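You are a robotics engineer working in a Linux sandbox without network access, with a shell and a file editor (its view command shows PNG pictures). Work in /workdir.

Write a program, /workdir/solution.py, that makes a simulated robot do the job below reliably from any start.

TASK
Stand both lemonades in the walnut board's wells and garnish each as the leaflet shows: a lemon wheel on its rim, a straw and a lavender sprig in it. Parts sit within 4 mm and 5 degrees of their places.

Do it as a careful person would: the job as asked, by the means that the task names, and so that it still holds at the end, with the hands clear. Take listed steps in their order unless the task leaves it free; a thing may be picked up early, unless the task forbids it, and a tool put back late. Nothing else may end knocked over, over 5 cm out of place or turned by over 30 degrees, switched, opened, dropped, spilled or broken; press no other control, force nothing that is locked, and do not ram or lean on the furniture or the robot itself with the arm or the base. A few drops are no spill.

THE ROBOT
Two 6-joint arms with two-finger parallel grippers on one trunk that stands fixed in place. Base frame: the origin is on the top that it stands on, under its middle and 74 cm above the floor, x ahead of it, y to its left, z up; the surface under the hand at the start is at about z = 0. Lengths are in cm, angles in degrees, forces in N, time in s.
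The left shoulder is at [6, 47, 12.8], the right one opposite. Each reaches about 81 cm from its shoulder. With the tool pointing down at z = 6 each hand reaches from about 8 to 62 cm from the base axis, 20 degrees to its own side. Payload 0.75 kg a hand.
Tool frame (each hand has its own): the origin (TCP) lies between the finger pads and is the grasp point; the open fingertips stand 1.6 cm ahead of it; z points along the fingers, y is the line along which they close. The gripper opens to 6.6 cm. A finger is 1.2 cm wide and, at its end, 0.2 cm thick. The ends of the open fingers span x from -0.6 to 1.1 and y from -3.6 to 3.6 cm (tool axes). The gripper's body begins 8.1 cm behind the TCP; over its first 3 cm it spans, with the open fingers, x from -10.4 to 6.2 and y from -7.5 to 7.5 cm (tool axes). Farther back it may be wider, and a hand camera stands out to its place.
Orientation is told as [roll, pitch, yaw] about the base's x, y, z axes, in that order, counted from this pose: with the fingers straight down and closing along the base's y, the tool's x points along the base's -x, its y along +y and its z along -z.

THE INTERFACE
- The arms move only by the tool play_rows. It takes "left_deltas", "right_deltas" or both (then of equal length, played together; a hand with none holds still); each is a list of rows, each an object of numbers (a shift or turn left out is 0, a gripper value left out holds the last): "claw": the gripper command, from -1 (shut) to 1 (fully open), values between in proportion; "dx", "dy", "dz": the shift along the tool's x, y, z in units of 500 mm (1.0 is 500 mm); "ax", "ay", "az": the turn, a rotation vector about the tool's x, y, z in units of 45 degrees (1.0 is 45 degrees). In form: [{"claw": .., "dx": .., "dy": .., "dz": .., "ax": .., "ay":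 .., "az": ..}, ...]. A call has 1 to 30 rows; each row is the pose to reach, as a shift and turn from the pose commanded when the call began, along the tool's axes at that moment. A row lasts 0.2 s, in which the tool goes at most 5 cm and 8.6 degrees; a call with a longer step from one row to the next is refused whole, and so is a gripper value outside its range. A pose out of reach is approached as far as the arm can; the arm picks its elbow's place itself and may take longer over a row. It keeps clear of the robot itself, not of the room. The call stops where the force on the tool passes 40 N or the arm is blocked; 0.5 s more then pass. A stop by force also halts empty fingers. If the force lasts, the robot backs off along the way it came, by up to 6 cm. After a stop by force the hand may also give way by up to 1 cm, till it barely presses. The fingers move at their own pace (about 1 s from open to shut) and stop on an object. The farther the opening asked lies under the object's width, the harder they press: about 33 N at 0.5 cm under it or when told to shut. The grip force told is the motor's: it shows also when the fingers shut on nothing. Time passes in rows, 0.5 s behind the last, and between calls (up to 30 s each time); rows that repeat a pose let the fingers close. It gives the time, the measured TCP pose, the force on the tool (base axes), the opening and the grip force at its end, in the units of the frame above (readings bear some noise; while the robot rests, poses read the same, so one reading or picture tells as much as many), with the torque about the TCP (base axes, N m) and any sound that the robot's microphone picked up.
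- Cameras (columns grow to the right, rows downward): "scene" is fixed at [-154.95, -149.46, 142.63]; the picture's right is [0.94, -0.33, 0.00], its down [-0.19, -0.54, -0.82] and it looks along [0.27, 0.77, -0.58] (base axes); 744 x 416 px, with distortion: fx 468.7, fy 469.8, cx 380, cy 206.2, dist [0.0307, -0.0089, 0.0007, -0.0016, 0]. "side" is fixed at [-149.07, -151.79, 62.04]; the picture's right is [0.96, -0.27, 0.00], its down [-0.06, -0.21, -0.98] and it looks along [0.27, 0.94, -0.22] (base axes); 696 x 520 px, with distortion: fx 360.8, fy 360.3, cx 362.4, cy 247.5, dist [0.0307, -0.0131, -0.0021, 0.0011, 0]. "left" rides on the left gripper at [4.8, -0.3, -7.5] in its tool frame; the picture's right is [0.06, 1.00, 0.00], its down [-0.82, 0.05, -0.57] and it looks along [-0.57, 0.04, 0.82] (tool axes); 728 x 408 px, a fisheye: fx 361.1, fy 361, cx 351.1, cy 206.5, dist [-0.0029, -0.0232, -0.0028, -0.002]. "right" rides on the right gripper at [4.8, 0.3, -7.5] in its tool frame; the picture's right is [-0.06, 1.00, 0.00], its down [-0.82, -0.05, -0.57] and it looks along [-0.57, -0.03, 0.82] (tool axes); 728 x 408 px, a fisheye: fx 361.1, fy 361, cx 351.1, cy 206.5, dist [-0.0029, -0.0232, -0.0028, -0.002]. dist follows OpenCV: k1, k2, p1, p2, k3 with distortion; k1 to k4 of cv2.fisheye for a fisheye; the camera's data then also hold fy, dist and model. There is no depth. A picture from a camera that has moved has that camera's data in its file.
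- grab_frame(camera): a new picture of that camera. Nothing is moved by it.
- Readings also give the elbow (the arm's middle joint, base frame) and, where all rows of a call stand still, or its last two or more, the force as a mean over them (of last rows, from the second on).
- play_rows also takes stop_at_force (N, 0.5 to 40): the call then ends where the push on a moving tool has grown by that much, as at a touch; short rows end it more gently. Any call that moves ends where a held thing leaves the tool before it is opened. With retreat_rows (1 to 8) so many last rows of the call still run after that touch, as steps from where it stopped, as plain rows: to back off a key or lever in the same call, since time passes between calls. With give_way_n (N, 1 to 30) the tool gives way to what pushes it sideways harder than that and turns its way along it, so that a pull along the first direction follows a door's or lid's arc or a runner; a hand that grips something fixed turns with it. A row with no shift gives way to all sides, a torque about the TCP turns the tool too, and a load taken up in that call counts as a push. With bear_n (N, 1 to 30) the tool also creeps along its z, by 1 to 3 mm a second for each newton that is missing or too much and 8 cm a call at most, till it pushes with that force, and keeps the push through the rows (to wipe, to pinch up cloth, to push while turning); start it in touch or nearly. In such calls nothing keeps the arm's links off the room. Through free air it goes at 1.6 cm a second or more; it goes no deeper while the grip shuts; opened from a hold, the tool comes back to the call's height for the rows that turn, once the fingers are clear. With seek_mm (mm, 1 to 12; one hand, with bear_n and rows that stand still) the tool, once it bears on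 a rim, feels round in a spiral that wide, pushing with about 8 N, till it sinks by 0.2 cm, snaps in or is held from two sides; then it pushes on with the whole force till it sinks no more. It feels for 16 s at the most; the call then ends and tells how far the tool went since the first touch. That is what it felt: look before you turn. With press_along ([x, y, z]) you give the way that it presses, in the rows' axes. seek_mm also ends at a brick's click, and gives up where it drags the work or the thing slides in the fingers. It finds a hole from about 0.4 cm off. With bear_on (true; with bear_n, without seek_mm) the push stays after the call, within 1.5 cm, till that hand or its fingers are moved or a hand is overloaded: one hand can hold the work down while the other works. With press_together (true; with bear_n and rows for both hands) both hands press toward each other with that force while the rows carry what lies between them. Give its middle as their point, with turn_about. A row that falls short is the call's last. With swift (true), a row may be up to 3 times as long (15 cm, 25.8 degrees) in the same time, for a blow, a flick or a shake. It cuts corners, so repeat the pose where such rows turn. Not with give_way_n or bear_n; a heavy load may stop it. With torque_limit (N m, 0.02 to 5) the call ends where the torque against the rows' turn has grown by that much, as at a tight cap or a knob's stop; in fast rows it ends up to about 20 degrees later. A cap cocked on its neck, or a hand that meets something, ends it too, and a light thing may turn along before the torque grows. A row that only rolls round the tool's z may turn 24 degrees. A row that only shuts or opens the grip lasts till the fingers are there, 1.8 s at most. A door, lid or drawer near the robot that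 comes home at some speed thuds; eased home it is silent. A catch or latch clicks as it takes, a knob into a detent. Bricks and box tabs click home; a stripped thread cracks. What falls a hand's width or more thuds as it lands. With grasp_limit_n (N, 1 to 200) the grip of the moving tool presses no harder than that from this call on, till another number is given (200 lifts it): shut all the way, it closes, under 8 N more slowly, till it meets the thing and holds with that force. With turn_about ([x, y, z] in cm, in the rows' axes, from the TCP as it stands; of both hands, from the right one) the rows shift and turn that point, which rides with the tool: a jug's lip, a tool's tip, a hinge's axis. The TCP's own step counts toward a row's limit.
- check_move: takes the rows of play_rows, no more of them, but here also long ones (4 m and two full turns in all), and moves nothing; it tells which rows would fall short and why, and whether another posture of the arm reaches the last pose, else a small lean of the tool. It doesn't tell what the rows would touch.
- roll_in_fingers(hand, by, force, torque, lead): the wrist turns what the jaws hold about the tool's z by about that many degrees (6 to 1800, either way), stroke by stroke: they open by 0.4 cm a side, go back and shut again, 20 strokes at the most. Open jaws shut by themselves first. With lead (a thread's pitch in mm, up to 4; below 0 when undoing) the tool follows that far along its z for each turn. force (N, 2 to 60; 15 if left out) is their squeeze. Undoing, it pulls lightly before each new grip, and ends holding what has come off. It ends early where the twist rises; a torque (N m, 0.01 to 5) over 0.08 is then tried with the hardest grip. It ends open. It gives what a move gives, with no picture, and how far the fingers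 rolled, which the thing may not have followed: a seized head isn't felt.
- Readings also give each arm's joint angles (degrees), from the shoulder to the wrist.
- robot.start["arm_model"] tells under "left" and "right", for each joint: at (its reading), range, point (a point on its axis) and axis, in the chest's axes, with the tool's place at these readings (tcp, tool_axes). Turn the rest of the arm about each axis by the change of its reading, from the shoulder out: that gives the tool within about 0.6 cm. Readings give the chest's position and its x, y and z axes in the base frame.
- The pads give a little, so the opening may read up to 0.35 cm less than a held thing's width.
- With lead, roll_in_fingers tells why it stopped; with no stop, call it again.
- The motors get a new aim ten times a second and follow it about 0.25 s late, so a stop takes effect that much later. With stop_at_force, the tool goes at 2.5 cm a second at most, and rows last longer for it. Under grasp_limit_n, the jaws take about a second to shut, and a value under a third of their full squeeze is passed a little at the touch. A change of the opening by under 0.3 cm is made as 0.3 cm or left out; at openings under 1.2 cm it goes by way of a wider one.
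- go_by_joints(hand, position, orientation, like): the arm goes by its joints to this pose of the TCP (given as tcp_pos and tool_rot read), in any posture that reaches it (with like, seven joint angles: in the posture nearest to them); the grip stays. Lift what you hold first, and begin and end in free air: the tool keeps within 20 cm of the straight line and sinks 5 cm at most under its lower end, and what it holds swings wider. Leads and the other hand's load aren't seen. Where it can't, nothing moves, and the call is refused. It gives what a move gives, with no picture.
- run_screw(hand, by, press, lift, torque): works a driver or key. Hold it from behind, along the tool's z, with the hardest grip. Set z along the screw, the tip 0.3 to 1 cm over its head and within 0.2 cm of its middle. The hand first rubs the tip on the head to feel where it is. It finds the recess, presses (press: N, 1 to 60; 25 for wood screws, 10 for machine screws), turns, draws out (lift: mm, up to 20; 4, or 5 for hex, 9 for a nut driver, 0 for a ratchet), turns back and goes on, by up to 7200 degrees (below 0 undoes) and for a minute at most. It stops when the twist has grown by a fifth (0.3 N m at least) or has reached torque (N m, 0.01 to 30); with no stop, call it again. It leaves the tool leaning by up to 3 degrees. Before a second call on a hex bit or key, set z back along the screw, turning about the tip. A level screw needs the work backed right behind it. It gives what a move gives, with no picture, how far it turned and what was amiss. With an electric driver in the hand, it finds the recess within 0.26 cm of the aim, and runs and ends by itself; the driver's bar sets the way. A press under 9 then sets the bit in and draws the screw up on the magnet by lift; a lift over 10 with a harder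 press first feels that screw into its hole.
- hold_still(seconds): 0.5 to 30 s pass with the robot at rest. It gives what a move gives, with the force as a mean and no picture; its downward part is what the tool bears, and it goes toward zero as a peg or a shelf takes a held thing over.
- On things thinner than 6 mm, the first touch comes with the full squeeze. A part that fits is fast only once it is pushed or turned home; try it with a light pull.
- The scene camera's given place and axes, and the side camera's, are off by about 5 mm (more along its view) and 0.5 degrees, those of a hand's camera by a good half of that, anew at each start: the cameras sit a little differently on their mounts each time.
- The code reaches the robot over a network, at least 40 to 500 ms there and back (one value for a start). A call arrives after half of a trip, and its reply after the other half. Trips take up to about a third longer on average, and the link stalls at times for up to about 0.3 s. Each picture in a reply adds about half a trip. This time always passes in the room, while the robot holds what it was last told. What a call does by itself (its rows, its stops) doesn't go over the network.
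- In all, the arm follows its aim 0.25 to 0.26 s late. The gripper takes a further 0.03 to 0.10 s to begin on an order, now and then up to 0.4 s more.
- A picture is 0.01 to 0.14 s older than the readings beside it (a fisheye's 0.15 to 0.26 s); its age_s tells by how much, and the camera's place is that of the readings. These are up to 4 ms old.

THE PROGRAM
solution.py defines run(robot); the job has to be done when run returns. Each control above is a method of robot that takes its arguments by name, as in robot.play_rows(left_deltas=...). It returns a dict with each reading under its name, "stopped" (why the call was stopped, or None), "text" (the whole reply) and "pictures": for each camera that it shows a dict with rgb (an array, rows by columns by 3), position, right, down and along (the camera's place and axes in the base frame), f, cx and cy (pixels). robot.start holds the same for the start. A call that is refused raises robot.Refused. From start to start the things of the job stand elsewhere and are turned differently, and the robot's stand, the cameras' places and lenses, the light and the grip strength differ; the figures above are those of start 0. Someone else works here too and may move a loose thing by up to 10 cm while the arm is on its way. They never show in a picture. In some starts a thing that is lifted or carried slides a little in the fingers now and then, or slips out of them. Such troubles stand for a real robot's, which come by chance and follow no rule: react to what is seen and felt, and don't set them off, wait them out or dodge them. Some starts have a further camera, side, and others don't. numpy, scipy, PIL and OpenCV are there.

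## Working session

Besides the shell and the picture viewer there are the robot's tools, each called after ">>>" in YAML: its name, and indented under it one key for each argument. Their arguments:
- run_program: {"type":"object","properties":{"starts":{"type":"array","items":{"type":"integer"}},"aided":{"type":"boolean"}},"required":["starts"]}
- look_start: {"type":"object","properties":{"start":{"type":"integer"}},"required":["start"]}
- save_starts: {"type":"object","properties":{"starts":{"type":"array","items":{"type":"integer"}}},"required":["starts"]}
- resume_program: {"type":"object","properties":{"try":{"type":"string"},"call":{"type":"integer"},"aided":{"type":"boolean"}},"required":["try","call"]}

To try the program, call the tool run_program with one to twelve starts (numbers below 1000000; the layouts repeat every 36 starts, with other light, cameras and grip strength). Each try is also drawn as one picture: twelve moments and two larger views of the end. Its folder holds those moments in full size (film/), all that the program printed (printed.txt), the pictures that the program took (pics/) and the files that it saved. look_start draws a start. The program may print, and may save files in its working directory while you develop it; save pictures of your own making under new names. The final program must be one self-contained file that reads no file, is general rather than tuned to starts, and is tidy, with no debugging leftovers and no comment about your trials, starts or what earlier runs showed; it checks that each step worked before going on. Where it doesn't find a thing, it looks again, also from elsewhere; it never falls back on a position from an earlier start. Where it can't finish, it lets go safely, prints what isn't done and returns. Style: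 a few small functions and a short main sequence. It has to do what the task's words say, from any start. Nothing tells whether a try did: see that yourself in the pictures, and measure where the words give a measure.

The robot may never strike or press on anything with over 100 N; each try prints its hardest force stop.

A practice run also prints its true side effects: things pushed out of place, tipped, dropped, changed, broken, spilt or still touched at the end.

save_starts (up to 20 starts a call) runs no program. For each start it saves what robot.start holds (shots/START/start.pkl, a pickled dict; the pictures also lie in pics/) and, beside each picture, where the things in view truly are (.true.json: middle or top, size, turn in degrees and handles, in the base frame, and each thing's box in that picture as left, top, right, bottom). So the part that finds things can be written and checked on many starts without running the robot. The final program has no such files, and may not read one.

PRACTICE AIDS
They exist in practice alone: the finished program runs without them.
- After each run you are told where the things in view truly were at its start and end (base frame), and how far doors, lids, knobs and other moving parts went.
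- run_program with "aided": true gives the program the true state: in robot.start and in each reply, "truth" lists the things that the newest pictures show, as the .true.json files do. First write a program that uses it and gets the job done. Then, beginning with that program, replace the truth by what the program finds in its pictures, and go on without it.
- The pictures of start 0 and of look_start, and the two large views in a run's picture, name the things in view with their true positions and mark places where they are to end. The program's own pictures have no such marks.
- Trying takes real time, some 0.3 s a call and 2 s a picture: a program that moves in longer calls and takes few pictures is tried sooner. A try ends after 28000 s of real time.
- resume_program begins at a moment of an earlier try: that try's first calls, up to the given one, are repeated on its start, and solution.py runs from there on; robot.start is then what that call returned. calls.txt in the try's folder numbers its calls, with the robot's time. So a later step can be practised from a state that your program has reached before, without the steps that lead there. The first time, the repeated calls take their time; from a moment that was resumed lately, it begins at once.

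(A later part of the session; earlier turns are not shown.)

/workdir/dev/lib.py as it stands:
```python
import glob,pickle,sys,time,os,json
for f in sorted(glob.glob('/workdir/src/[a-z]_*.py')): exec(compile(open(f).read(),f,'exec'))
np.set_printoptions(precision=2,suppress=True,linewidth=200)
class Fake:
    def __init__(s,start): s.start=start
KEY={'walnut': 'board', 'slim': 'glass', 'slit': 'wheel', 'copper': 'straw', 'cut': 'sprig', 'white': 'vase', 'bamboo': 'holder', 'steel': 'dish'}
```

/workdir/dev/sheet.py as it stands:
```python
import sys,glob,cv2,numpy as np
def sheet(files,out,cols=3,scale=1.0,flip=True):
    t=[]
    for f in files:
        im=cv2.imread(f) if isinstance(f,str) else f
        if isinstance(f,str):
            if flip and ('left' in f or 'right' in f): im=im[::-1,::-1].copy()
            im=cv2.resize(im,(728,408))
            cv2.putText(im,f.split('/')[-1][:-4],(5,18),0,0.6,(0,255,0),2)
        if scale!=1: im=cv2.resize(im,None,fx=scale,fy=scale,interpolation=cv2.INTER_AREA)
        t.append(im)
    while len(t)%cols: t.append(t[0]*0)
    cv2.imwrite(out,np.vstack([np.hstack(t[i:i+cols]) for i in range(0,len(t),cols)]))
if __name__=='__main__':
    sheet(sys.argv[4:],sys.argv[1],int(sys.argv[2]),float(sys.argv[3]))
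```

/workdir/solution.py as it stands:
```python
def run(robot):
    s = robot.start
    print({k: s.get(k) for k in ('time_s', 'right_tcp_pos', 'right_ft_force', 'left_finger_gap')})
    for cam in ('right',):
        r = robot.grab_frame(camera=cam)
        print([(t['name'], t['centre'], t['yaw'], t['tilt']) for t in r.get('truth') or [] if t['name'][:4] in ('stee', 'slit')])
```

```bash
cd /workdir && cat src/g_steps.py src/z_main.py
```

```text
# ---------------------------------------------------------------- measuring from near by

WATCHING = spread(0.35, 0.6)  # a view that the things in it correct


def look_at(cell, arm, things, count=2, keep_off=()):
    """Pictures of some things, from near by and from directions that differ; the newest first."""
    marks = [thing.place(thing.marks()) for thing in things]
    obstacles, other = cell.obstacles(arm) + list(keep_off), cell.other(arm)
    poses, eyes, seen = vantages(arm, np.vstack(marks), (16, 36), obstacles, cell.screens(arm))
    shares = [part.mean(1) for part in np.split(seen, np.cumsum([len(points) for points in marks])[:-1], 1)]
    sights = eyes - np.vstack(marks).mean(0)
    worth = np.prod(shares, 0) / np.linalg.norm(sights, axis=1) / (1 + ((angle_between(sights, Z) - 62) / 30) ** 2)
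    level = unit(sights * [1, 1, 0])
    apart = np.abs(np.cross(level[:, None], level)[..., 2])
    gain, chosen, views = np.max(worth * apart / (150 + effort(poses[:, None], poses)), 1), [], []
    for _ in range(count):
        chosen.append(travel_to_best(arm, poses, worth * gain / (150 + effort(arm.pose, poses)), obstacles))
        gain = apart[chosen].min(0)
        views.insert(0, arm.look())
        other.read(arm.reply)
        views[0].other_axes = other.tool[1]
    return views


def sight(views, thing, prior):
    """Measure a thing as the newest view has it, which comes first."""
    fit = measure(views, [thing], [FIXED] + [STRAY] * (len(views) - 1) + [prior], (1.5, 0.8, 0.4, 0.15, 0.08))
    if quality(fit) < 0.2 or quality(fit, views=0) < 0.12:
        raise Missing(f"the {thing.NAME} is not where it was")
    return fit.things[0]


def compare(cell, well, views, guesses, prior):
    """Measure a thing, from the best of some guesses, together with the board and what else is in place at a well."""
    keys = [(kind, well) for kind in KINDS if (kind, well) in cell.placed and kind is not type(guesses[0])]
    others, watching = [cell.board] + [cell.placed[key] for key in keys], [WATCHING] * len(views)
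    spreads = [FIXED] + [spread((0.2, 0.2, 0.05), 1.0 * (kind is Wheel)) for kind, _ in keys]
    if len(guesses) > 1:
        near = measure(views, others, watching + spreads).views
        fits = [measure(near, [guess], [FIXED] * len(views) + [prior], (1.2, 0.6, 0.3, 0.15)) for guess in guesses]
        guesses = max(fits, key=quality).things
    fit = measure(views, guesses + others, watching + [prior] + spreads, (1.5, 0.8, 0.4, 0.15, 0.08))
    if quality(fit, 1) < 0.1 and quality(fit, min(len(others), 2)) < 0.15:
        raise Missing("the board is not where it was")
    if quality(fit) < 0.1:
        raise Trouble(f"the {guesses[0].NAME} is not clearly seen at its place")
    cell.placed.update(zip(keys, fit.things[2:]))
    return fit.things[0]


def plumb(arm, views, stick):
    """Measure a held stick's direction finely. For that, the views' own angles are better than any thing's edges."""
    views = [view.moved(np.r_[0, 0, 0, turned_by(arm.tool[1] @ view.other_axes.T)]) for view in views]
    spreads = [spread(0.3, 0.15)] * len(views) + [spread(0.2, 1)]
    fit = measure(views, [stick], spreads, (1, 0.5, 0.25))
    fit = measure(fit.views, [fit.things[0].shaft()], spreads, (0.25, 0.12, 0.07, 0.05))
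    if np.sqrt(np.diag(fit.covariance)[-3:-1]).max() > 0.3:
        raise Trouble(f"the {stick.NAME} is not clearly seen over its glass")
    D, middle = swing(stick.R[:, 2], fit.things[0].R[:, 2]), stick.place(stick.LENGTH / 2 * Z)
    return type(stick)(middle + D @ (stick.p - middle), D @ stick.R)


def sliding(held, before, after):
    """How far a stick has moved in the fingers between two pictures of that hand: across and along, at two heights."""
    slides = []
    for height in (held.LENGTH - 1, held.GRIP - 3.5):
        cells, patches = grid((-1.5, -1.8), (1.5, 1.8), 0.01), []
        points = held.place(height * Z) + cells[..., :1] * Y + cells[..., 1:] * held.R[:, 2]
        for view in (before, after):
            pixels = view.pixels(view.tool[0] + points @ view.tool[1].T)
            patches.append(view.at(held.HUE, pixels).astype(np.float32))
        match = cv2.matchTemplate(patches[1], patches[0][60:-60, 60:-60], cv2.TM_CCOEFF_NORMED)
        slides.append((np.array(np.unravel_index(np.argmax(match), match.shape)) - 60) / 100)
    return np.array(slides)


def misfit(cell, thing, well):
    """How far a thing is off its place, in cm and in degrees."""
    seat = cell.seat(type(thing), well)
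    angle = angle_between(thing.R[:, 2], Z)
    if isinstance(thing, Wheel):
        angle = np.hypot(angle, wrap(bearing(thing.R[:, 0]) - bearing(seat.R[:, 0]), 0, 180))
    middle = thing.BALLS[:, :3].mean(0)
    return np.linalg.norm(thing.place(middle) - seat.place(middle)), angle


def inspect(cell, arm, well):
    """Measure the parts at a well that have no verdict, with the pictures of one arm chiefly, and give them one."""
    kinds = [kind for kind in KINDS if (kind, well) in cell.placed and (kind, well) not in cell.verdicts]
    glass = cell.placed[Glass, well]
    things = [cell.board if Glass in kinds else glass] + [cell.placed[kind, well] for kind in kinds]
    views = look_at(cell, arm, things) + [cell.other(arm).look()]
    for kind in kinds:
        thing = cell.placed[kind, well]
        thing = cell.placed[kind, well] = compare(cell, well, views, [thing] + thing.slumped(glass), kind.LOOSE)
        distance, angle = misfit(cell, thing, well)
        cell.verdicts[kind, well] = distance < 0.4 and angle < 4.5
        if cell.verdicts[kind, well] and kind is not Wheel:
            middle = thing.place(thing.marks().mean(0))
            cell.placed[kind, well] = kind(np.r_[middle[:2], cell.seat(kind, well).p[2]], np.eye(3))


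# ---------------------------------------------------------------- taking and setting things

PINCH = np.array([0.35, 0, 1.05])  # where the fingers hold a thing, in tool axes


def hand_pose(arm, held, p, R):
    """The tool's pose at which a held thing has its grip point at p and the axes R."""
    axes = R @ held.R.T
    return pose_of(arm.hand, p - axes @ held.p, axes)


def stance(arm, held, thing, lift, obstacles):
    """From which side the open hand best has hold of a thing: how badly that goes, and the thing turned to suit."""
    R = thing.R @ about(Z, thing.SPINS)
    poses = hand_pose(arm, held, thing.p, R)
    sweep = np.array([backed(poses, back) for back in (0, 2, 5, 9)] +
                     [shifted(poses, share * lift * thing.R[:, 2]) for share in (0.3, 0.6, 1)])
    clear, room = clearance(arm, sweep, obstacles, empty=True).min(0), joint_room(arm, sweep).min(0)
    cost = np.sum(np.maximum(3 - clear, 0) ** 2, -1) + 0.02 * np.maximum(15 - room, 0) ** 2
    cost += 1e-4 * np.sum(arm.joints(poses)[:, 3::2] ** 2, -1) + 100 * (clear.min(-1) < 0) + 100 * (room < 1)
    return cost.min(), type(thing)(thing.p, R[np.argmin(cost)])


def grasps_for(arm, thing, seat, lift, obstacles):
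    """Grasps for both taking a thing and setting it, the best first: cost, the thing in tool axes, the thing turned."""
    grasps = []
    for pitch in thing.PITCHES:
        held = type(thing)(PINCH, axes_of(np.array([0, 0, 0, 0, pitch, 0.0])).T)
        cost, turned = stance(arm, held, thing, lift, obstacles)
        cost += stance(arm, held, seat, seat.STAGES[0][2], obstacles)[0] + 0.05 * abs(pitch - thing.PITCHES[0])
        grasps.append((cost, held, turned))
    return sorted(grasps, key=lambda grasp: grasp[0])


def close_in(arm, held, thing, views, prior):
    """Bring the open fingers round a thing, measuring it anew on the way, and grip it."""
    for back in (4.5, 2, 0):
        views = [arm.look()] + views
        thing = sight(views, thing, prior)
        arm.settle(backed(hand_pose(arm, held, thing.p, thing.R), back), 0.25 if back else 0.1)
    arm.grip(0, thing.FORCE)
    if not thing.GAPS[0] < arm.gap < thing.GAPS[1]:
        raise Missing(f"the fingers have missed the {thing.NAME}")
    return thing


def pick(cell, kind, well):
    """Take a thing for a well: the one that is there already, else the handiest one in stock."""
    arm, seat, again = cell.arms[kind.HAND], cell.seat(kind, well), cell.placed.get((kind, well))
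    lift, prior = (kind.STAGES[0][2], kind.LOOSE) if again else (kind.LIFT, kind.SPREAD)
    choice = [again] if again else [thing for thing in cell.stock if type(thing) is kind]
    if not choice:
        raise Missing(f"no {kind.NAME} is to be seen")
    cell.park(cell.other(arm))
    chosen = min(choice, key=lambda thing: grasps_for(arm, thing, seat, lift, cell.obstacles(arm, thing))[0][0])
    if again:
        cell.disturb(well)
        cell.verdicts.pop((kind, well), None)
        cell.setbacks[kind, well] += 1
    views = look_at(cell, arm, [chosen])
    thing = sight(views, chosen, prior)
    grasps = [grasp for cost, *grasp in grasps_for(arm, thing, seat, lift, cell.obstacles(arm, chosen)) if cost < 100]
    poses = [hand_pose(arm, held, turned.p, turned.R) for held, turned in grasps]
    ways = [(backed(pose, 9), pose, shifted(pose, lift * thing.R[:, 2])) for pose in poses]
    (held, thing), start = grasps[travel(arm, ways, cell.obstacles(arm))], arm.pose
    try:
        thing = close_in(arm, held, thing, views, prior)
    except Trouble:
        arm.grip(OPEN)
        arm.move(start, step=1)
        raise
    cell.placed.pop((kind, well), None)
    cell.stock = [other for other in cell.stock if other is not chosen]
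    arm.held, arm.origin = held, (shifted(arm.pose, lift * thing.R[:, 2]), arm.pose)
    arm.move(arm.origin[0], step=0.6)


def let_go(arm):
    arm.held = None
    arm.grip(OPEN)
    arm.move(backed(arm.pose, 8), step=0.8)


def put_back(cell, arm):
    """Return a held thing to where it was taken from."""
    travel(arm, arm.origin[:1], cell.obstacles(arm))
    arm.settle(arm.origin[0])
    arm.move(arm.origin[1], step=0.4)
    let_go(arm)


def watch(cell, arm, well, goal, count=2):
    """Measure how a thing sits in the fingers, against its place, with pictures by the other hand and by its own."""
    thing = arm.held.carried(*arm.tool)
    way = np.vstack([np.linspace(arm.pose, goal, 4), [backed(goal, 8)]])
    base = cell.board if isinstance(thing, Glass) else cell.placed[Glass, well]
    views = look_at(cell, cell.other(arm), [thing, base], count, [as_obstacle(*arm.balls(way, empty=True))])
    thing = compare(cell, well, views + [arm.look()], [arm.held.carried(*arm.tool)], thing.LOOSE)
    if count > 2:
        thing = plumb(arm, views, thing)
    arm.held = thing.seen_from(*arm.tool)
    return thing


def fit_in(cell, arm, well, pose_at):
    """Lower a glass into its well, or a wheel onto its rim, stage by stage."""
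    kind = type(arm.held)
    for stage in kind.STAGES[:-1]:
        arm.settle(pose_at(stage))
        watch(cell, arm, well, pose_at(0 * Z))
        arm.settle(pose_at(stage), 0.07)
    arm.settle(pose_at(kind.STAGES[-1]), 0.1, tries=3, step=0.5)
    arm.move(pose_at(kind.DROP * Z), step=0.15)
    if misfit(cell, watch(cell, arm, well, pose_at(0 * Z)), well)[0] > 0.4:
        raise Trouble(f"the {kind.NAME} did not go into its place")


def stand_in(cell, arm, well, pose_at):
    """Hold a stick plumb over its glass, and lower it till its foot is just above the bottom."""
    kind, (high, low) = type(arm.held), arm.held.STAGES
    arm.settle(pose_at(high), 0.2)
    before = arm.look()
    watch(cell, arm, well, pose_at(0 * Z), 5)
    arm.settle(pose_at(high[2] * Z), 0.15)
    cell.disturb(well)
    arm.settle(pose_at(low), 0.15, step=0.6)
    goal = pose_at(kind.DROP * Z)
    approach = run_up(arm, goal, cell.obstacles(arm))
    if not arm.settle(goal, np.array([0.15, 0.15, 0.1]), kind.LEAN, 25, 0.7, approach):
        raise Trouble(f"the arm does not come to rest with the {kind.NAME} plumb")
    top, below = sliding(arm.held, before, arm.look())
    if np.abs([*top, below[0]]).max() > 0.1:
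        raise Trouble(f"the {kind.NAME} has slid in the fingers")


def place(cell, arm, well):
    """Bring the held thing to its place and let go of it there; if that goes amiss, lift it clear again."""
    def pose_at(stage):
        return hand_pose(arm, arm.held, cell.seat(kind, well).p + cell.offset(well, stage), axes)

    kind = type(arm.held)
    axes = stance(arm, arm.held, cell.seat(kind, well), kind.STAGES[0][2], cell.obstacles(arm))[1].R
    above = pose_at(kind.STAGES[0])
    travel(arm, [above], cell.obstacles(arm))
    try:
        (stand_in if issubclass(kind, Stick) else fit_in)(cell, arm, well, pose_at)
    except Trouble:
        arm.move(shifted(arm.pose, (above - arm.pose)[2] * Z) if arm.held else backed(arm.pose, 8), step=0.6)
        raise
    cell.placed[kind, well] = arm.held.carried(*arm.tool)
    let_go(arm)


# ---------------------------------------------------------------- the job

# In the leaflet's order; each arm serves the well that is farther from it first.
PARTS = [(Glass, RIGHT_WELL), (Glass, LEFT_WELL), (Wheel, LEFT_WELL), (Wheel, RIGHT_WELL),
         (Straw, LEFT_WELL), (Straw, RIGHT_WELL), (Sprig, RIGHT_WELL), (Sprig, LEFT_WELL)]
PATIENCE = 6  # setbacks after which a part is left as it is


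def advance(cell, kind, well):
    """Take the next step toward having one part in its place."""
    arm = cell.arms[kind.HAND]
    if (kind, well) in cell.placed and (kind, well) not in cell.verdicts:
        inspect(cell, arm if cell.other(arm).held else cell.other(arm), well)
    elif kind is Straw and (Sprig, well) in cell.placed and not cell.other(arm).held:
        pick(cell, Sprig, well)
    elif not arm.held:
        pick(cell, kind, well)
    elif type(arm.held) is kind and (kind, well) not in cell.placed:
        place(cell, arm, well)
    elif type(arm.held) is kind and (kind, 1 - well) not in cell.placed and (Glass, 1 - well) in cell.placed:
        place(cell, arm, 1 - well)
    else:
        put_back(cell, arm)


def open_parts(cell):
    """The parts that are not known to be in place and can still be worked on."""
    return [(kind, well) for kind, well in PARTS if not cell.verdicts.get((kind, well))
            and cell.setbacks[kind, well] < PATIENCE and (kind is Glass or cell.verdicts.get((Glass, well)))]


def assemble(cell):
    while open_parts(cell):
        kind, well = open_parts(cell)[0]
        try:
            try:
                advance(cell, kind, well)
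            except Missing as trouble:
                print(trouble)
                cell.setbacks[kind, well] += 1
                search(cell, cell.arms[kind.HAND])
        except Trouble as trouble:
            print(trouble)
            cell.setbacks[kind, well] += 1


def work(cell):
    get_ready(cell)
    assemble(cell)
    cell.disturb(RIGHT_WELL)
    assemble(cell)


def run(robot):
    cell = Cell(robot)
    try:
        work(cell)
    except (Trouble, robot.Refused) as trouble:
        print(trouble)
    for arm in cell.arms.values():
        try:
            if arm.held:
                put_back(cell, arm)
            cell.park(arm)
        except (Trouble, robot.Refused) as trouble:
            print(trouble)
    for kind, well in PARTS:
        if not cell.verdicts.get((kind, well)):
            print(f"Not done: the {('left', 'right')[well]} {kind.NAME} is not seen in its place.")
```

```bash
cd /workdir && cat dev/mk.sh dev/devkit.py dev/judge.py && cat dev/rec.py && ls && ls tries 2>/dev/null | tail -30
```

```text
#!/bin/bash
# usage: mk.sh [final | lab.py try call]  -> solution.py, with the dev kit unless final
cd /workdir
if [ "$1" = final ]; then cat src/[a-z]_*.py > solution.py; else cat src/[a-z]_*.py ${1:+dev/$1} dev/devkit.py > solution.py; fi
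if [ -n "$2" ]; then echo "SNAP = $(grep "^($3," runs/$2/snaps.txt | tail -1)" >> solution.py; fi
python3 -m py_compile solution.py


# ======== development only
import pickle, time, traceback, io, builtins
np.set_printoptions(precision=2, suppress=True, linewidth=200)
OUT, REC, PICS, CTX = [], [], [], {}
KEY = {'walnut': 'Board', 'slim': 'Glass', 'slit': 'Wheel', 'copper': 'Straw', 'cut': 'Sprig', 'white': 'vase', 'bamboo': 'holder', 'steel': 'dish'}
MID = dict(Board=.85, Glass=7.5, Wheel=0, Straw=10, Sprig=11.5)
def say(*a):
    s = io.StringIO(); builtins.print(*a, file=s); OUT.append('%4d %5.0f p%-3d ' % (CTX.get('n', 0), CTX.get('t', 0), len(PICS)) + s.getvalue().rstrip())
    open('out.txt', 'a').write(OUT[-1] + '\n')
def print(*a):
    say('**', *a)
class Spy:
    def __init__(s, robot): s.robot, s.start, s.Refused = robot, robot.start, robot.Refused
    def __getattr__(s, name):
        def call(**kw):
            r = getattr(s.robot, name)(**kw); CTX['n'] = CTX.get('n', 0) + 1
            if 'time_s' in r: CTX['t'] = r['time_s']
            if name == 'grab_frame':
                pic = r['pictures'][kw['camera']]; pic['k'], pic['hand'] = len(PICS), kw['camera']
                PICS.append(dict({k: v for k, v in pic.items() if k != 'rgb'}, truth=r.get('truth'), call=CTX['n']))
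                for t in r.get('truth') or []:
                    if 'board' in t['name']: CTX['board'] = t
            odd = {k: v for k, v in r.items() if v and ('reach' in k or 'sound' in k or 'short' in k or k == 'stopped' or 'heard' in k or 'micro' in k)}
            if odd and (name != 'check_move' or 'meet the' in r['text']): say('!!', name, str(list(odd.values()))[-110:])
            return r
        return call
def gauge():
    b, t = CTX['cell'].board, CTX.get('board')
    if b is None or t is None: return None
    a = wrap(bearing(b.R[:, 0]) - t['yaw'], 0, 180); R = about(Z, a)
    return a, R, np.r_[b.p[:2], 0] - R @ np.r_[t['centre'][:2], 0]
def vs_truth(thing, views, g=None):
    name = type(thing).__name__; m = thing.place(MID[name] * Z); g = g or gauge()
    tilt = angle_between(thing.R[:, 2], Z)
    T = [t for v in sorted(views, key=lambda v: -v.picture.get('k', -1))[:3] for t in (PICS[v.picture['k']]['truth'] or []) if KEY.get(t['name'].split()[0]) == name]
    s = f'{name} at {m} tilt {tilt:.2f}' + (' yaw %.1f' % wrap(bearing(thing.R[:, 0]), 90, 180) if name == 'Wheel' else '')
    if not T or not g: return s
    t = min(T, key=lambda t: np.linalg.norm(g[1] @ t['centre'] + g[2] - m).round(0))
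    return s + f" | err {m - g[1] @ t['centre'] - g[2]} true tilt {t['tilt']}" + (' yawerr %.1f' % wrap(bearing(thing.R[:, 0]) - t['yaw'] - g[0], 0, 180) if name == 'Wheel' else '')
def _vd(v): return dict(k=v.picture.get('k'), tool=v.tool, p=v.p, R=v.R, gap=v.gap)
def _td(t): return type(t).__name__, t.p, t.R
_measure = measure
def measure(views, things, spreads, *a):
    fit = _measure(views, things, spreads, *a); CTX['fit'] = fit
    if CTX.get('tag'):
        CTX['last'] = dict(tag=CTX['tag'], call=CTX.get('n'), views=[_vd(v) for v in views], things=[_td(t) for t in things], spreads=spreads, reaches=a, gauge=gauge(), out=[_td(t) for t in fit.things])
    return fit
def _spied(name, f, before=None, after=None):
    def g(*a, **k):
        old = CTX.get('tag'); CTX['tag'] = name
        if before: before(*a, **k)
        r = None
        try:
            r = f(*a, **k); return r
        finally:
            if after: after(r, *a, **k)
            CTX['tag'] = old
    return g
def _report(name):
    def after(r, *a, **k):
        fit = CTX['fit']; REC.append(CTX['last']); n = len(fit.views)
        sd = np.sqrt(np.diag(fit.covariance))[6 * n:6 * n + 6]
        say(f'  {name} #{len(REC) - 1}', vs_truth(fit.things[0], fit.views), '| q', ' '.join('/'.join('%d:%d' % x for x in zip(h, s)) for h, s in zip(fit.hits.T, fit.shown.T)), 'sd %.2f %.2f' % (sd[:3].max(), sd[3:5].max()))
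    return after
def _state(a): return f"{a.hand} {a.pose} F {a.reply[a.hand + '_ft_force']} gap {a.gap}"
def _stock(r, cell, *a, **k):
    for t in cell.stock:
        say('  stock', vs_truth(t, [SimpleNamespace(picture=p) for p in PICS if any(KEY.get(x['name'].split()[0]) == type(t).__name__ for x in p['truth'] or [])][-3:]))
    CTX['ready'] = dict(call=CTX.get('n'), board=_td(cell.board), stock=[_td(t) for t in cell.stock], cal={h: (a.calibration, a.mount, a.given_mount) for h, a in cell.arms.items()})
sight = _spied('sight', sight, after=_report('sight'))
compare = _spied('compare', compare, after=_report('compare'))
get_ready = _spied('ready', get_ready, after=_stock)
advance = _spied("advance", advance, before=lambda cell, kind, well: (snap(cell), say("ADVANCE", kind.__name__, well, {k.__name__[:3] + str(w): int(v) for (k, w), v in cell.verdicts.items() if not v})))
for _n in ('pick', 'place', 'put_back', 'inspect', 'search', 'find_board', 'survey'):
    globals()[_n] = _spied(_n, globals()[_n], before=lambda *a, _n=_n, **k: say(' ' + _n.upper()))
def _plumb(r, arm, views, stick):
    fit = CTX['fit']; REC.append(CTX['last']); sd = np.sqrt(np.diag(fit.covariance))[-3:-1]
    say(f'  plumb #{len(REC) - 1} coarse', np.degrees(stick.R[:2, 2]), 'fine', np.degrees(fit.things[0].R[:2, 2]), 'sd', sd, 'q', '/'.join('%d:%d' % x for x in zip(fit.hits[:, 0], fit.shown[:, 0])))
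plumb = _spied('plumb', plumb, after=_plumb)
sliding = _spied('sliding', sliding, after=lambda r, held, a, b: say('  sliding', r.ravel(), 'pics', a.picture['k'], b.picture['k']))
misfit = _spied('misfit', misfit, after=lambda r, cell, t, w: say('  misfit', type(t).__name__, np.array(r)))
_grip = Arm.grip
def _spy_grip(s, gap, *a, **k):
    _grip(s, gap, *a, **k); say('  grip', gap, _state(s))
Arm.grip = _spy_grip
_settle = Arm.settle
def _spy_settle(s, goal, *a, **k):
    n = CTX['n']; r = _settle(s, goal, *a, **k); p, R = s.tool
    say('   settle', CTX['n'] - n, 'ok' if r else 'NO', p - goal[:3], turned_by(R @ axes_of(goal).T), 'F', s.reply[s.hand + '_ft_force']); return r
Arm.settle = _spy_settle
_Cell_init = Cell.__init__
def _spy_init(s, robot): _Cell_init(s, robot); CTX['cell'] = s
Cell.__init__ = _spy_init
_run = run
if "lab" in globals(): _run = lambda robot: lab(restore(robot))
def run(robot):
    t0 = time.time(); c0 = time.process_time()
    try: _run(Spy(robot))
    except Exception: say(traceback.format_exc()); builtins.print('CRASH', OUT[-1][-400:])
    say('real %.0f s cpu %.0f' % (time.time() - t0, time.process_time() - c0))
    pickle.dump(dict(rec=REC, pics=PICS, ready=CTX.get('ready')), open('rec.pkl', 'wb'))
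def _snap(cell):
    L = lambda t: (type(t).__name__, t.p.tolist(), t.R.tolist())
    return dict(board=L(cell.board), stock=[L(t) for t in cell.stock], stands=[s.tolist() for s in cell.stands], placed={(k.__name__, w): L(t) for (k, w), t in cell.placed.items()},
                arms={h: (a.calibration.tolist(), [m.tolist() for m in a.mount], [m.tolist() for m in a.given_mount], a.slack.tolist(), a.held and L(a.held), a.origin and [o.tolist() for o in a.origin]) for h, a in cell.arms.items()},
                verdicts={(k.__name__, w): bool(v) for (k, w), v in cell.verdicts.items()}, setbacks={(k.__name__, w): v for (k, w), v in cell.setbacks.items()}, tboard=CTX.get('board'))
def snap(cell): open('snaps.txt', 'a').write(repr((CTX.get('n', 0), _snap(cell))) + '\n')
def restore(robot):
    T = lambda d: globals()[d[0]](np.array(d[1]), np.array(d[2]))
    CTX['n'], s = SNAP
    robot.start = dict(robot.start, pictures={h: robot.grab_frame(camera=h)['pictures'][h] for h in SIDE})
    cell = Cell(robot); cell.board = T(s['board']); cell.stock = [T(t) for t in s['stock']]; cell.stands = [np.array(x) for x in s['stands']]
    cell.placed = {(globals()[k], w): T(t) for (k, w), t in s['placed'].items()}; CTX['board'] = s['tboard']
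    cell.verdicts = {(globals()[k], w): v for (k, w), v in s['verdicts'].items()}; cell.setbacks.update({(globals()[k], w): v for (k, w), v in s['setbacks'].items()})
    for h, a in cell.arms.items():
        c, m, g, sl, held, o = s['arms'][h]; a.origin = o and tuple(map(np.array, o)); a.calibration, a.mount, a.given_mount, a.slack, a.held = np.array(c), tuple(map(np.array, m)), tuple(map(np.array, g)), np.array(sl), held and T(held)
    CTX['ready'] = dict(call=CTX['n'], board=_td(cell.board), stock=[], cal={h: (a.calibration, a.mount, a.given_mount) for h, a in cell.arms.items()})
    return cell
def true_one(name, near):
    g = gauge(); T = [t for t in PICS[-1]['truth'] if KEY.get(t['name'].split()[0]) == name]
    t = min(T, key=lambda t: np.linalg.norm(g[1] @ t['centre'] + g[2] - near)); return dict(t, at=g[1] @ t['centre'] + g[2])
def scan(arm, pivot, probes=13):
    """The held stick's true direction in tool axes, from where the true tilt's rounding flips."""
    thing = arm.held.carried(*arm.tool); name = type(thing).__name__; foot = thing.place(pivot * Z); R0 = swing(thing.R[:, 2], Z) @ thing.R
    G = grid((-1.5, -1.5), (1.5, 1.5), .02).reshape(-1, 2); post = np.exp(-dot(G, G) / 2); D = turn(np.c_[-G[:, 1], G[:, 0], 0 * G[:, 0]]) @ Z
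    Rt = R0 @ arm.held.R.T; D = D @ Rt
    for _ in range(probes):
        mean = post @ G / post.sum(); C = (G - mean).T * post @ (G - mean) / post.sum(); u = np.linalg.eigh(C)[1][:, 1] * RANDOM.choice([-1, 1])
        lean = -mean + .5 * u; R = turn(np.r_[-lean[1], lean[0], 0]) @ R0
        arm.settle(hand_pose(arm, arm.held, foot + (thing.GRIP - pivot) * R[:, 2], R), .2, .12, 3, .3); arm.look()
        t = true_one(name, thing.place(11 * Z))['tilt']; tilt = angle_between(D @ arm.tool[1].T, Z)
        post = post * (.002 + 1 / (1 + np.exp(np.clip((np.abs(tilt - t) - .5) / .015, -50, 50))))
    mean = post @ G / post.sum(); say('SCAN: true lean when taken for upright', mean, 'sd', np.sqrt(post @ (G - mean) ** 2 / post.sum()))
    d = unit(post @ D); REC.append(dict(tag='scan', d=d, k=len(PICS), views=[])); return d
exec(open('/workdir/dev/rec.py').read())
def last_truth(R):
    """newest sighting of each thing on the board"""
    b=[t for p in R.pics for t in p['truth'] or [] if 'board' in t['name']][-1];B=about(Z,wrap(b['yaw'],90,180));out={}
    for p in R.pics:
        seen={}
        for t in p['truth'] or []:
            k=KEY.get(t['name'].split()[0]);v=(np.array(t['centre'])-np.r_[b['centre'][:2],0])@B
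            if k in('Glass','Wheel','Straw','Sprig') and abs(v[0])<12 and abs(v[1])<5 and v[2]<dict(Glass=9.5,Wheel=16.5,Straw=12.5,Sprig=14)[k]:
                s=np.sign(v[0]);out[k,int(s<0)]=(np.array([v[0]*s-6,-v[1],v[2]]),t['tilt'],wrap(t['yaw']-b['yaw'],0,180))
    return out
GOAL=dict(Glass=(0,0,8.3),Wheel=(2.8,0,15.4),Straw=(-.6,.7,12),Sprig=(-.6,-.7,13.5))
if __name__=='__main__':
  for name in sys.argv[1:]:
    for d in sorted(glob.glob(f'/workdir/runs/{name}')):
        if not os.path.exists(d+'/rec.pkl'): continue
        R=Run(d.split('/')[-1]);T=last_truth(R);print(d.split('/')[-1])
        for k in GOAL:
            print('  ',k,*['%s d %.2f t%d%s |'%(np.round(T[k,w][0]-GOAL[k],1),np.linalg.norm(T[k,w][0]-GOAL[k]),T[k,w][1],' y%d'%T[k,w][2] if k=='Wheel' else '') if (k,w) in T else '- |' for w in (0,1)])
exec(open('/workdir/dev/lib.py').read())
exec(open('/workdir/dev/sheet.py').read().split("if __name__")[0])
import re
KEY={k:v.capitalize() if v in('board','glass','wheel','straw','sprig') else v for k,v in KEY.items()}
MID=dict(Board=.85,Glass=7.5,Wheel=0,Straw=10,Sprig=11.5)
def thing(d): return globals()[d[0]](d[1],d[2])
class Run:
    def __init__(s,name):
        s.dir=glob.glob(f'/workdir/runs/{name}')[0];d=pickle.load(open(s.dir+'/rec.pkl','rb'));s.rec,s.pics,s.ready,s.d=d['rec'],d['pics'],d['ready'],d
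        s.files=sorted((f for f in glob.glob(s.dir+'/pics/*.png') if not f.split('/')[-1].startswith('000_')),key=lambda f:int(f.split('/')[-1].split('_')[0]))[-len(s.pics):]
    def picture(s,k): return dict(s.pics[k],rgb=cv2.imread(s.files[k])[...,::-1].copy())
    def view(s,d):
        p,R=d['tool'];v=View(s.picture(d['k']),d['tool'],(R.T@(d['p']-p),R.T@d['R']),d['gap']);v.k=d['k'];return v
    def case(s,i):
        r=s.rec[i];return [s.view(d) for d in r['views']],[thing(t) for t in r['things']],r['spreads']
    def truth(s,i,name,near):
        r=s.rec[i];g=r['gauge'];T=[t for d in sorted(r['views'],key=lambda d:-d['k'])[:3] for t in s.pics[d['k']]['truth'] or [] if KEY.get(t['name'].split()[0])==name]
        if not T: return None
        t=min(T,key=lambda t:np.linalg.norm(g[1]@t['centre']+g[2]-near).round(0));return np.r_[g[1]@t['centre']+g[2],t['yaw']+g[0],t['tilt']]
def draw(view,curves,zoom=3,box=None,size=None,flip=True,gain=1.0,text=''):
    """curves: list of (points, colour)"""
    px=[view.pixels(np.asarray(c[0]).reshape(-1,3)) for c in curves]
    if box is None:
        allp=np.vstack(px); c=(allp.min(0)+allp.max(0))/2
        if size is None: size=(200,140)
        box=(c-np.array(size)/2).round().astype(int).tolist()+list(size)
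    x,y,w,h=box
    M=np.array([[zoom,0,-x*zoom],[0,zoom,-y*zoom]],float)
    im=cv2.warpAffine(np.clip(view.picture['rgb'][...,::-1]*gain,0,255).astype(np.uint8),M,(int(w*zoom),int(h*zoom)),flags=cv2.INTER_CUBIC)
    for p,c in zip(px,curves):
        for u in (p-[x,y])*zoom:
            if np.all(np.abs(u)<1e4): cv2.circle(im,tuple((u*16).astype(int).tolist()),16,c[1],-1,cv2.LINE_AA,4)
    if flip: im=im[::-1,::-1].copy()
    if text: cv2.putText(im,text,(4,16),0,0.5,(0,255,0),1,cv2.LINE_AA)
    return im
def overlay(view,things,zoom=3,size=(200,200),reach=.1,text='',gain=1.2,box=None):
    cur=[]
    for t in things:
        pts,sl,g,c=find_edges(view,t,reach);ok=np.abs(g)<1.2
        cur+=[(pts[ok],(0,255,0)),(pts[~ok],(0,0,255))]
    if not sum(len(c[0]) for c in cur): cur=[(things[0].p[None],(255,0,0))]
    return draw(view,cur,zoom,size=size,text=text,gain=gain,box=box)
def strip(view,t,lo=-1,hi=24,half=1.6,res=36,gain=1.3):
    """The picture rectified onto the plane through a stick's axis."""
    side=unit(np.cross(t.R[:,2],view.p-t.p));z=np.arange(hi,lo,-1/res);u=np.arange(-half,half,1/res)
    P=t.place(np.outer(z,Z))[:,None]+u[:,None]*side;px=view.pixels(P).astype(np.float32)
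    im=cv2.remap(np.clip(view.picture['rgb'][...,::-1]*gain,0,255).astype(np.uint8),px[...,0],px[...,1],cv2.INTER_CUBIC)
    im[::12,len(u)//2]=(0,0,255);return im
__pycache__
dev
old
pics
runs
shots
solution.py
src
start0
```

```bash
cd /workdir && cat dev/smoke.py dev/bench.py dev/lab2.py; ls dev
```

```text
"""Kinematic dry run with perfect sight: tests the planning on the saved layouts."""
exec(open('/workdir/dev/lib.py').read())
import traceback
class Kin:
    class Refused(Exception): pass
    def __init__(s,start):
        s.start=start;s.r={k:v for k,v in start.items()};s.r['text']='';s.t=0;s.calls=0;s.pics=0
    def tool(s,h): return np.array(s.r[h+'_tcp_pos'],float),Rotation.from_euler('xyz',s.r[h+'_tool_rot'],degrees=True).as_matrix()@DOWN
    def check_move(s,**k): return {'text':''}
    def hold_still(s,seconds): s.t+=seconds;s.calls+=1;return dict(s.r)
    def grab_frame(s,camera):
        s.pics+=1;s.calls+=1;a=s.cell.arms[camera];p,R=s.tool(camera);A=R@a.given_mount[1]
        return dict(s.r,pictures={camera:dict(s.start['pictures'][camera],position=p+R@a.given_mount[0],right=A[:,0],down=A[:,1],along=A[:,2])})
    def play_rows(s,left_deltas=None,right_deltas=None,grasp_limit_n=None,**kw):
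        h='left' if left_deltas else 'right';rows=left_deltas or right_deltas;p,R=s.tool(h);s.calls+=1;s.t+=.2*len(rows)+.5
        assert 1<=len(rows)<=30,len(rows)
        D=np.array([[r.get(k,0) for k in('dx','dy','dz','ax','ay','az')] for r in [{}]+rows]);Rs=turn(45*D[:,3:])
        st=np.linalg.norm(np.diff(50*D[:,:3],axis=0),axis=1).max();tu=np.linalg.norm(turned_by(np.swapaxes(Rs[:-1],1,2)@Rs[1:]),axis=1).max()
        assert st<=5 and tu<=8.6,(st,tu)
        if 'claw' in rows[-1]:
            g=(rows[-1]['claw']+1)*3.3;s.r[h+'_finger_gap']=g if g>.1 else {30:5.5,5:.6,12:.68,3:1.}.get(grasp_limit_n,.6)
            return dict(s.r)
        p,R=p+R@D[-1,:3]*50,R@Rs[-1]
        q=inverse(h,p,R);e,w=forward(h,q)[2:]
        q[1]+=.02*np.linalg.norm((w-shoulder(h))[:2])*0;q0=s.cell.arms[h].q
        def droop(q):
            e,w=forward(h,q)[2:];return np.array([0,.02*np.linalg.norm((w-shoulder(h))[:2]),.017*np.linalg.norm((w-e)[:2]),0,0,0])
        # rows count from the last command
        a=s.cell.arms[h];c=a.q+FRICTION*a.slack-droop(a.q);p,R=forward(h,c)[:2]
        q=inverse(h,p+R@D[-1,:3]*50,R@Rs[-1]);q=q+droop(q+droop(q));p,R=forward(h,q)[:2]
        s.r[h+'_tcp_pos']=p;s.r[h+'_tool_rot']=Rotation.from_matrix(R@DOWN).as_euler('xyz',degrees=True)
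        return dict(s.r)
def true_things(n):
    T={}
    for c in('scene','side','left','right'):
        f=f'/workdir/shots/{n}/pics/000_{c}.true.json'
        if os.path.exists(f):
            for t in json.load(open(f))['things']: T[t['name'],tuple(t['centre'])]=t
    out=[];board=None
    for t in T.values():
        k=KEY.get(t['name'].split()[0]);c=np.array(t['centre']);R=about(Z,t['yaw'])@about(Y,t['tilt'])
        if k=='board': board=Board(c*[1,1,0],about(Z,wrap(t['yaw'],90,180)))
        for kind,name,m in((Glass,'glass',7.5),(Wheel,'wheel',0),(Straw,'straw',10),(Sprig,'sprig',11.5)):
            if k==name: out.append(kind(c+(kind.GRIP-m)*R[:,2],R))
    return board,out
def smoke(n,verbose=False):
    G=globals();rob=Kin(pickle.load(open(f'/workdir/shots/{n}/start.pkl','rb')));cell=rob.cell=Cell(rob);board,things=true_things(n);notes=[]
    def ready(cell):
        cell.board=board;cell.stock=list(things);cell.stands=[t.stand()[None] for t in things]
        for arm in cell.arms.values():
            back = 6 * unit((shoulder(arm.hand) - arm.pose[:3])[:2]);arm.move(np.r_[arm.pose[:2] + back, 30.5, arm.pose[3:]]);cell.park(arm)
    def share(views,t): return [round(float(v.shows(v.pixels(t.place(t.MARKS))).mean()),1) for v in views]
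    def sight(views,thing,prior): return thing
    def compare(cell,well,views,guesses,prior):
        t=guesses[0];d=[unit((v.p-t.p)*[1,1,0]) for v in views[:2]];a=angle_between(*d)
        s=f'{t.NAME[:6]} w{well} z{t.p[2]:.1f} apart {a:.0f} dist {[int(np.linalg.norm(v.p-t.p)) for v in views[:2]]} elev {[int(90-angle_between(v.p-t.p,Z)) for v in views[:2]]} {share(views[:2],t)}'
        if verbose: print('   ',s)
        elif a<35 or a>150: notes.append(s)
        return t
    G.update(get_ready=ready,sight=sight,compare=compare,survey=lambda *a:None,plumb=lambda arm,views,stick:stick,sliding=lambda *a:np.zeros((2,2)),search=lambda *a:notes.append('SEARCH'),print=lambda *a,**k:__builtins__.print(*a,**k))
    t0=time.process_time()
    try: work(cell)
    except Exception: notes.append(traceback.format_exc()[-500:])
    print(n,f'placed {len(cell.placed)} ok {sum(cell.verdicts.values())} setbacks {sum(cell.setbacks.values())} t {rob.t:.0f} calls {rob.calls} pics {rob.pics} cpu {time.process_time()-t0:.0f}',*notes,sep=' | ',flush=True)
if __name__=='__main__':
    for n in sys.argv[1:]: smoke(int(n),len(sys.argv)==2)
exec(open('/workdir/dev/rec.py').read())
def cases(pattern,name,tags=('compare',),first=True,every=1,limit=10**9):
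    out=[]
    for d in sorted(glob.glob(f'/workdir/runs/{pattern}')):
        if not os.path.exists(d+'/rec.pkl'): continue
        R=Run(d.split('/')[-1]);mine=[]
        for i,r in enumerate(R.rec):
            if r['tag'] in tags and r.get('things') and r.get('gauge'):
                names=[t[0] for t in r['things']]
                if name in (names[:1] if first else names[1:]): mine.append((R,i,names.index(name)))
        out+=mine[::every][:limit]
    return out
def bench(C,name,show=False,jitter=0):
    E=[];rng=np.random.default_rng(0)
    for R,i,j in C:
        if not hasattr(R,'memo'): R.memo={}
        if i not in R.memo: R.memo[i]=R.case(i)
        views,things,sp=R.memo[i];things=[thing(t) for t in R.rec[i]['things']]
        if jitter: things[j]=things[j].moved(np.r_[rng.normal(size=3)*jitter,0,0,0])
        fit=measure(views,things,sp,*R.rec[i]['reaches']);t=fit.things[j];m=t.place(MID[name]*Z);T=R.truth(i,name,m)
        if T is None: continue
        E.append(np.r_[m-T[:3],angle_between(t.R[:,2],Z)-T[4],quality(fit,j),wrap(bearing(t.R[:,0])-T[3],0,180)])
        if show: print(R.dir[-10:],i,E[-1])
    E=np.array(E);xy=np.hypot(E[:,0],E[:,1])
    print('n',len(E),'xy rms %.3f p90 %.2f max %.2f'%(np.sqrt(np.mean(xy**2)),np.percentile(xy,90),xy.max()),'z %.3f+-%.3f max %.2f'%(E[:,2].mean(),E[:,2].std(),np.abs(E[:,2]).max()),'tilt rms %.2f'%np.sqrt(np.mean(E[:,3]**2)),'q',np.percentile(E[:,4],[0,10,50]),*(['yaw rms %.1f'%np.sqrt(np.mean(E[:,5]**2))] if name=='Wheel' else []),flush=True)
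    return E


# lab: where the lean error of a stick comes from
def lab_lean(cell, kind, well):
    arm = cell.arms[kind.HAND]; pick(cell, kind, well)
    def pose_at(stage): return hand_pose(arm, arm.held, cell.seat(kind, well).p + cell.offset(well, np.array(stage)), axes)
    axes = stance(arm, arm.held, cell.seat(kind, well), 16.5, cell.obstacles(arm))[1].R
    high = kind.STAGES[0] if kind is Sprig else (-1.5, 0, 16.5)
    def note(tag, d): REC.append(dict(tag='dir', what=tag, kind=kind.__name__, d=d, q=arm.q, tool=arm.tool, views=[], k=len(PICS))); say('DIR', tag, kind.__name__, np.degrees((arm.tool[1] @ d)[:2]), 'q', arm.q)
    def station(tag, stage, count):
        goal = pose_at(stage); arm.settle(goal, .15, .2, 6, .7, run_up(arm, goal, cell.obstacles(arm)))
        k = len(PICS)
        try:
            if tag == 'low':
                arm.held, held = None, arm.held
                try: views = look_at(cell, cell.other(arm), [held.carried(*arm.tool), cell.placed[Glass, well]], count, [as_obstacle(*held.carried(*arm.tool).balls())]) + [arm.look()]
                finally: arm.held = held
                CTX['tag'] = 'low'; compare(cell, well, views, [held.carried(*arm.tool)], kind.LOOSE); REC[-1]['other_axes'] = [getattr(v, 'other_axes', None) for v in views]
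            else: watch(cell, arm, well, arm.pose, count); note(tag + ' seen', arm.held.R[:, 2])
        except Trouble as t: say('trouble', t)
        d = scan(arm, 0, 11); note(tag + ' true', d); return d
    travel(arm, [pose_at(high)], cell.obstacles(arm)); station('hover', high, 5)
    side = np.array([-5.2, 0, 0]); cell.park(cell.other(arm))
    arm.move(pose_at(side + 16.5 * Z)); arm.move(pose_at(side + 2 * Z), step=1); station('beside', side + .6 * Z, 5)
    cell.park(cell.other(arm)); arm.move(pose_at(side + 16.5 * Z), step=1); arm.settle(pose_at(16.5 * Z), .15); arm.settle(pose_at(1.5 * Z), .15, step=.6)
    d = station('low', .7 * Z, 4)
    D = swing(arm.held.R[:, 2], d); arm.held = kind(arm.held.p, D @ arm.held.R)
    goal = pose_at(kind.DROP * Z); arm.settle(goal, np.array([.15, .15, .1]), .13, 25, .7, run_up(arm, goal, cell.obstacles(arm))); arm.look()
    say('BEFORE', true_one(kind.__name__, arm.held.carried(*arm.tool).place(11 * Z)))
    cell.placed[kind, well] = t = arm.held.carried(*arm.tool); let_go(arm); arm.look(); say('AFTER', true_one(kind.__name__, t.place(11 * Z)))
def work(cell):
    get_ready(cell)
    for _ in range(6):
        try:
            if not cell.arms['left'].held: pick(cell, Glass, RIGHT_WELL)
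            arm = cell.arms['left']; place(cell, arm, RIGHT_WELL); break
        except Trouble as t: say('trouble', t)
    lab_lean(cell, Sprig, RIGHT_WELL)
    lab_lean(cell, Straw, RIGHT_WELL)
ba_fit.py
ba_lens.py
ba_match.py
bench.py
cache.py
data.py
devkit.py
ex_body.py
ex_fric.py
judge.py
lab1.py
lab2.py
lab3.py
lib.py
mk.sh
rec.py
sheet.py
smoke.py
t_body.py
t_body2.py
t_body3.py
t_body4.py
t_body5.py
t_dirs.py
t_falls.py
t_grasp.py
t_survey.py
tools_layout.py
```

```bash
cd /workdir && ls runs | tail -50 | tr '\n' ' '; ls runs/021_start1; cat runs/021_start1/printed.txt | tail -30; python3 dev/judge.py '021_*'
```

```text
005_start6 006_start6 007_start15 008_start3 009_start3 010_start3 011_start3 012_start3 013_start3 014_start3 015_start0 015_start3 016_start0 017_start0 017_start12 017_start3 017_start6 018_start0 019_start0 019_start3 020_start0 020_start3 021_start0 021_start1 021_start2 021_start3 021_start4 021_start5 021_start7 021_start8 022_start0 022_start2 023_start0 024_start0 024_start3 024_start4 024_start8 025_start0 025_start2 025_start4 025_start8 026_start0 026_start10 026_start11 026_start2 026_start3 026_start4 026_start8 026_start9 027_start3 calls.txt
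film
film.png
out.txt
pics
printed.txt
rec.pkl
snaps.txt
solution.py
138 the glass is not clearly seen at its place
188 the glass is not clearly seen at its place
235 the glass did not go into its place
356 the glass is not clearly seen at its place
369 the glass is not clearly seen at its place
410 the glass did not go into its place
449 the glass is not clearly seen at its place
460 the glass is not clearly seen at its place
622 the fingers have missed the lemon wheel
672 the fingers have missed the lemon wheel
726 the fingers have missed the lemon wheel
789 the fingers have missed the lemon wheel
837 the fingers have missed the lemon wheel
889 the fingers have missed the lemon wheel
1029 row 1 steps farther than a row can; nothing moved
1031 Not done: the right lemon wheel is not seen in its place.
1031 Not done: the right lavender sprig is not seen in its place.
1031 Not done: the left lavender sprig is not seen in its place.
021_start0
   Glass [-0.1 -0.   0. ] d 0.09 t0 | [0.1 0.1 0. ] d 0.16 t0 |
   Wheel [-0.2  0.2  0. ] d 0.26 t2 y-1 | [0.  0.2 0. ] d 0.21 t2 y1 |
   Straw [-0.2  0.1  0. ] d 0.27 t0 | [0.2 0.3 0. ] d 0.38 t0 |
   Sprig [ 2.  -0.5 -0.2] d 2.11 t11 | [ 0.1 -1.3 -0.1] d 1.33 t7 |
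021_start1
   Glass [0.  0.1 0. ] d 0.10 t0 | [0.1 0.1 0. ] d 0.14 t0 |
   Wheel [-0.1  0.1  0. ] d 0.14 t2 y0 | - |
   Straw [0.  0.1 0. ] d 0.10 t0 | [0.1 0.2 0. ] d 0.22 t0 |
   Sprig - | - |
021_start2
   Glass [ 0.2 -0.2  0. ] d 0.28 t0 | [-0.1 -0.1  0. ] d 0.15 t0 |
   Wheel [0.  0.2 0. ] d 0.21 t2 y5 | [-0.3  0.   0. ] d 0.28 t2 y0 |
   Straw [ 0.1 -0.1  0. ] d 0.14 t0 | [-0.  -0.1  0. ] d 0.08 t0 |
   Sprig [ 0.2 -0.3  0. ] d 0.36 t0 | [-0.  0.  0.] d 0.04 t2 |
021_start3
   Glass [-0.1  0.2  0. ] d 0.21 t0 | [ 0.1 -0.2  0. ] d 0.22 t0 |
   Wheel [-0.4  1.4  0. ] d 1.43 t2 y-14 | [ 0.7 -0.2  0.8] d 1.10 t5 y2 |
   Straw [-0.2  0.4  0. ] d 0.49 t0 | [ 0.2 -0.   0. ] d 0.17 t0 |
   Sprig [ 2.3  0.4 -0.4] d 2.36 t16 | [ 0.4 -1.6 -0.1] d 1.66 t7 |
021_start4
   Glass [-0.2 -0.1  0. ] d 0.19 t0 | [-0.  -0.1  0. ] d 0.05 t0 |
   Wheel [-0.3 -0.2  0. ] d 0.33 t2 y0 | [-0.2 -0.3  0. ] d 0.36 t2 y3 |
   Straw [ 1.8 -0.1 -0.1] d 1.76 t10 | [ 1.8 -0.2 -0.2] d 1.83 t12 |
   Sprig [-0.8  2.1 -0.2] d 2.29 t12 | [0.5 0.1 0. ] d 0.53 t4 |
021_start7
   Glass [-0.  -0.2  0. ] d 0.16 t0 | [ 0.  -0.2  0. ] d 0.16 t0 |
   Wheel [-0.1 -0.2  0. ] d 0.21 t2 y-2 | [-0.2 -0.1  0. ] d 0.25 t2 y2 |
   Straw [-0.2 -0.3  0. ] d 0.35 t0 | - |
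   Sprig - | - |
021_start8
   Glass [-0.1 -0.   0. ] d 0.13 t0 | [ 0.1 -0.2  0. ] d 0.23 t0 |
   Wheel [-0.2 -0.1  0. ] d 0.21 t2 y-1 | [-0.  -0.3  0. ] d 0.26 t2 y4 |
   Straw [-0. -0.  0.] d 0.06 t0 | [ 0.2 -0.1  0. ] d 0.21 t0 |
   Sprig [ 2.3  1.  -0.4] d 2.54 t15 | [ 2.2 -0.6 -0.3] d 2.30 t13 |
```

View /workdir/start0/pics/000_scene.png

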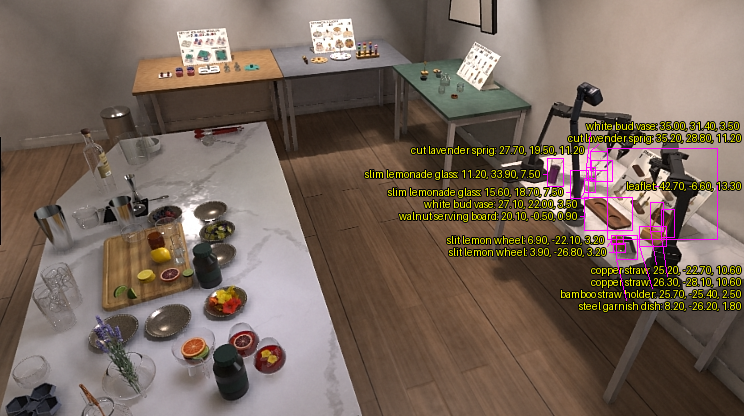

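```bash
cd /workdir && ls pics | head -80 | tr '\n' ' '
```

```text
(no output)
```

```bash
cd /workdir && ls -la /tmp/*.png | grep -i -E "leaf" ; ls runs/021_start0/film; ls runs | head -3; ls shots | tr '\n' ' '
```

```text
00_0s.png
01_85s.png
02_196s.png
03_315s.png
04_625s.png
05_948s.png
06_1302s.png
07_1785s.png
08_2441s.png
09_2856s.png
10_3346s.png
11_3821s.png
003_start28
004_start0
005_start12
0 1 10 11 12 13 14 15 16 17 18 19 2 20 21 22 23 24 25 26 27 28 29 3 30 31 32 33 34 35 4 5 6 7 8 9 
```

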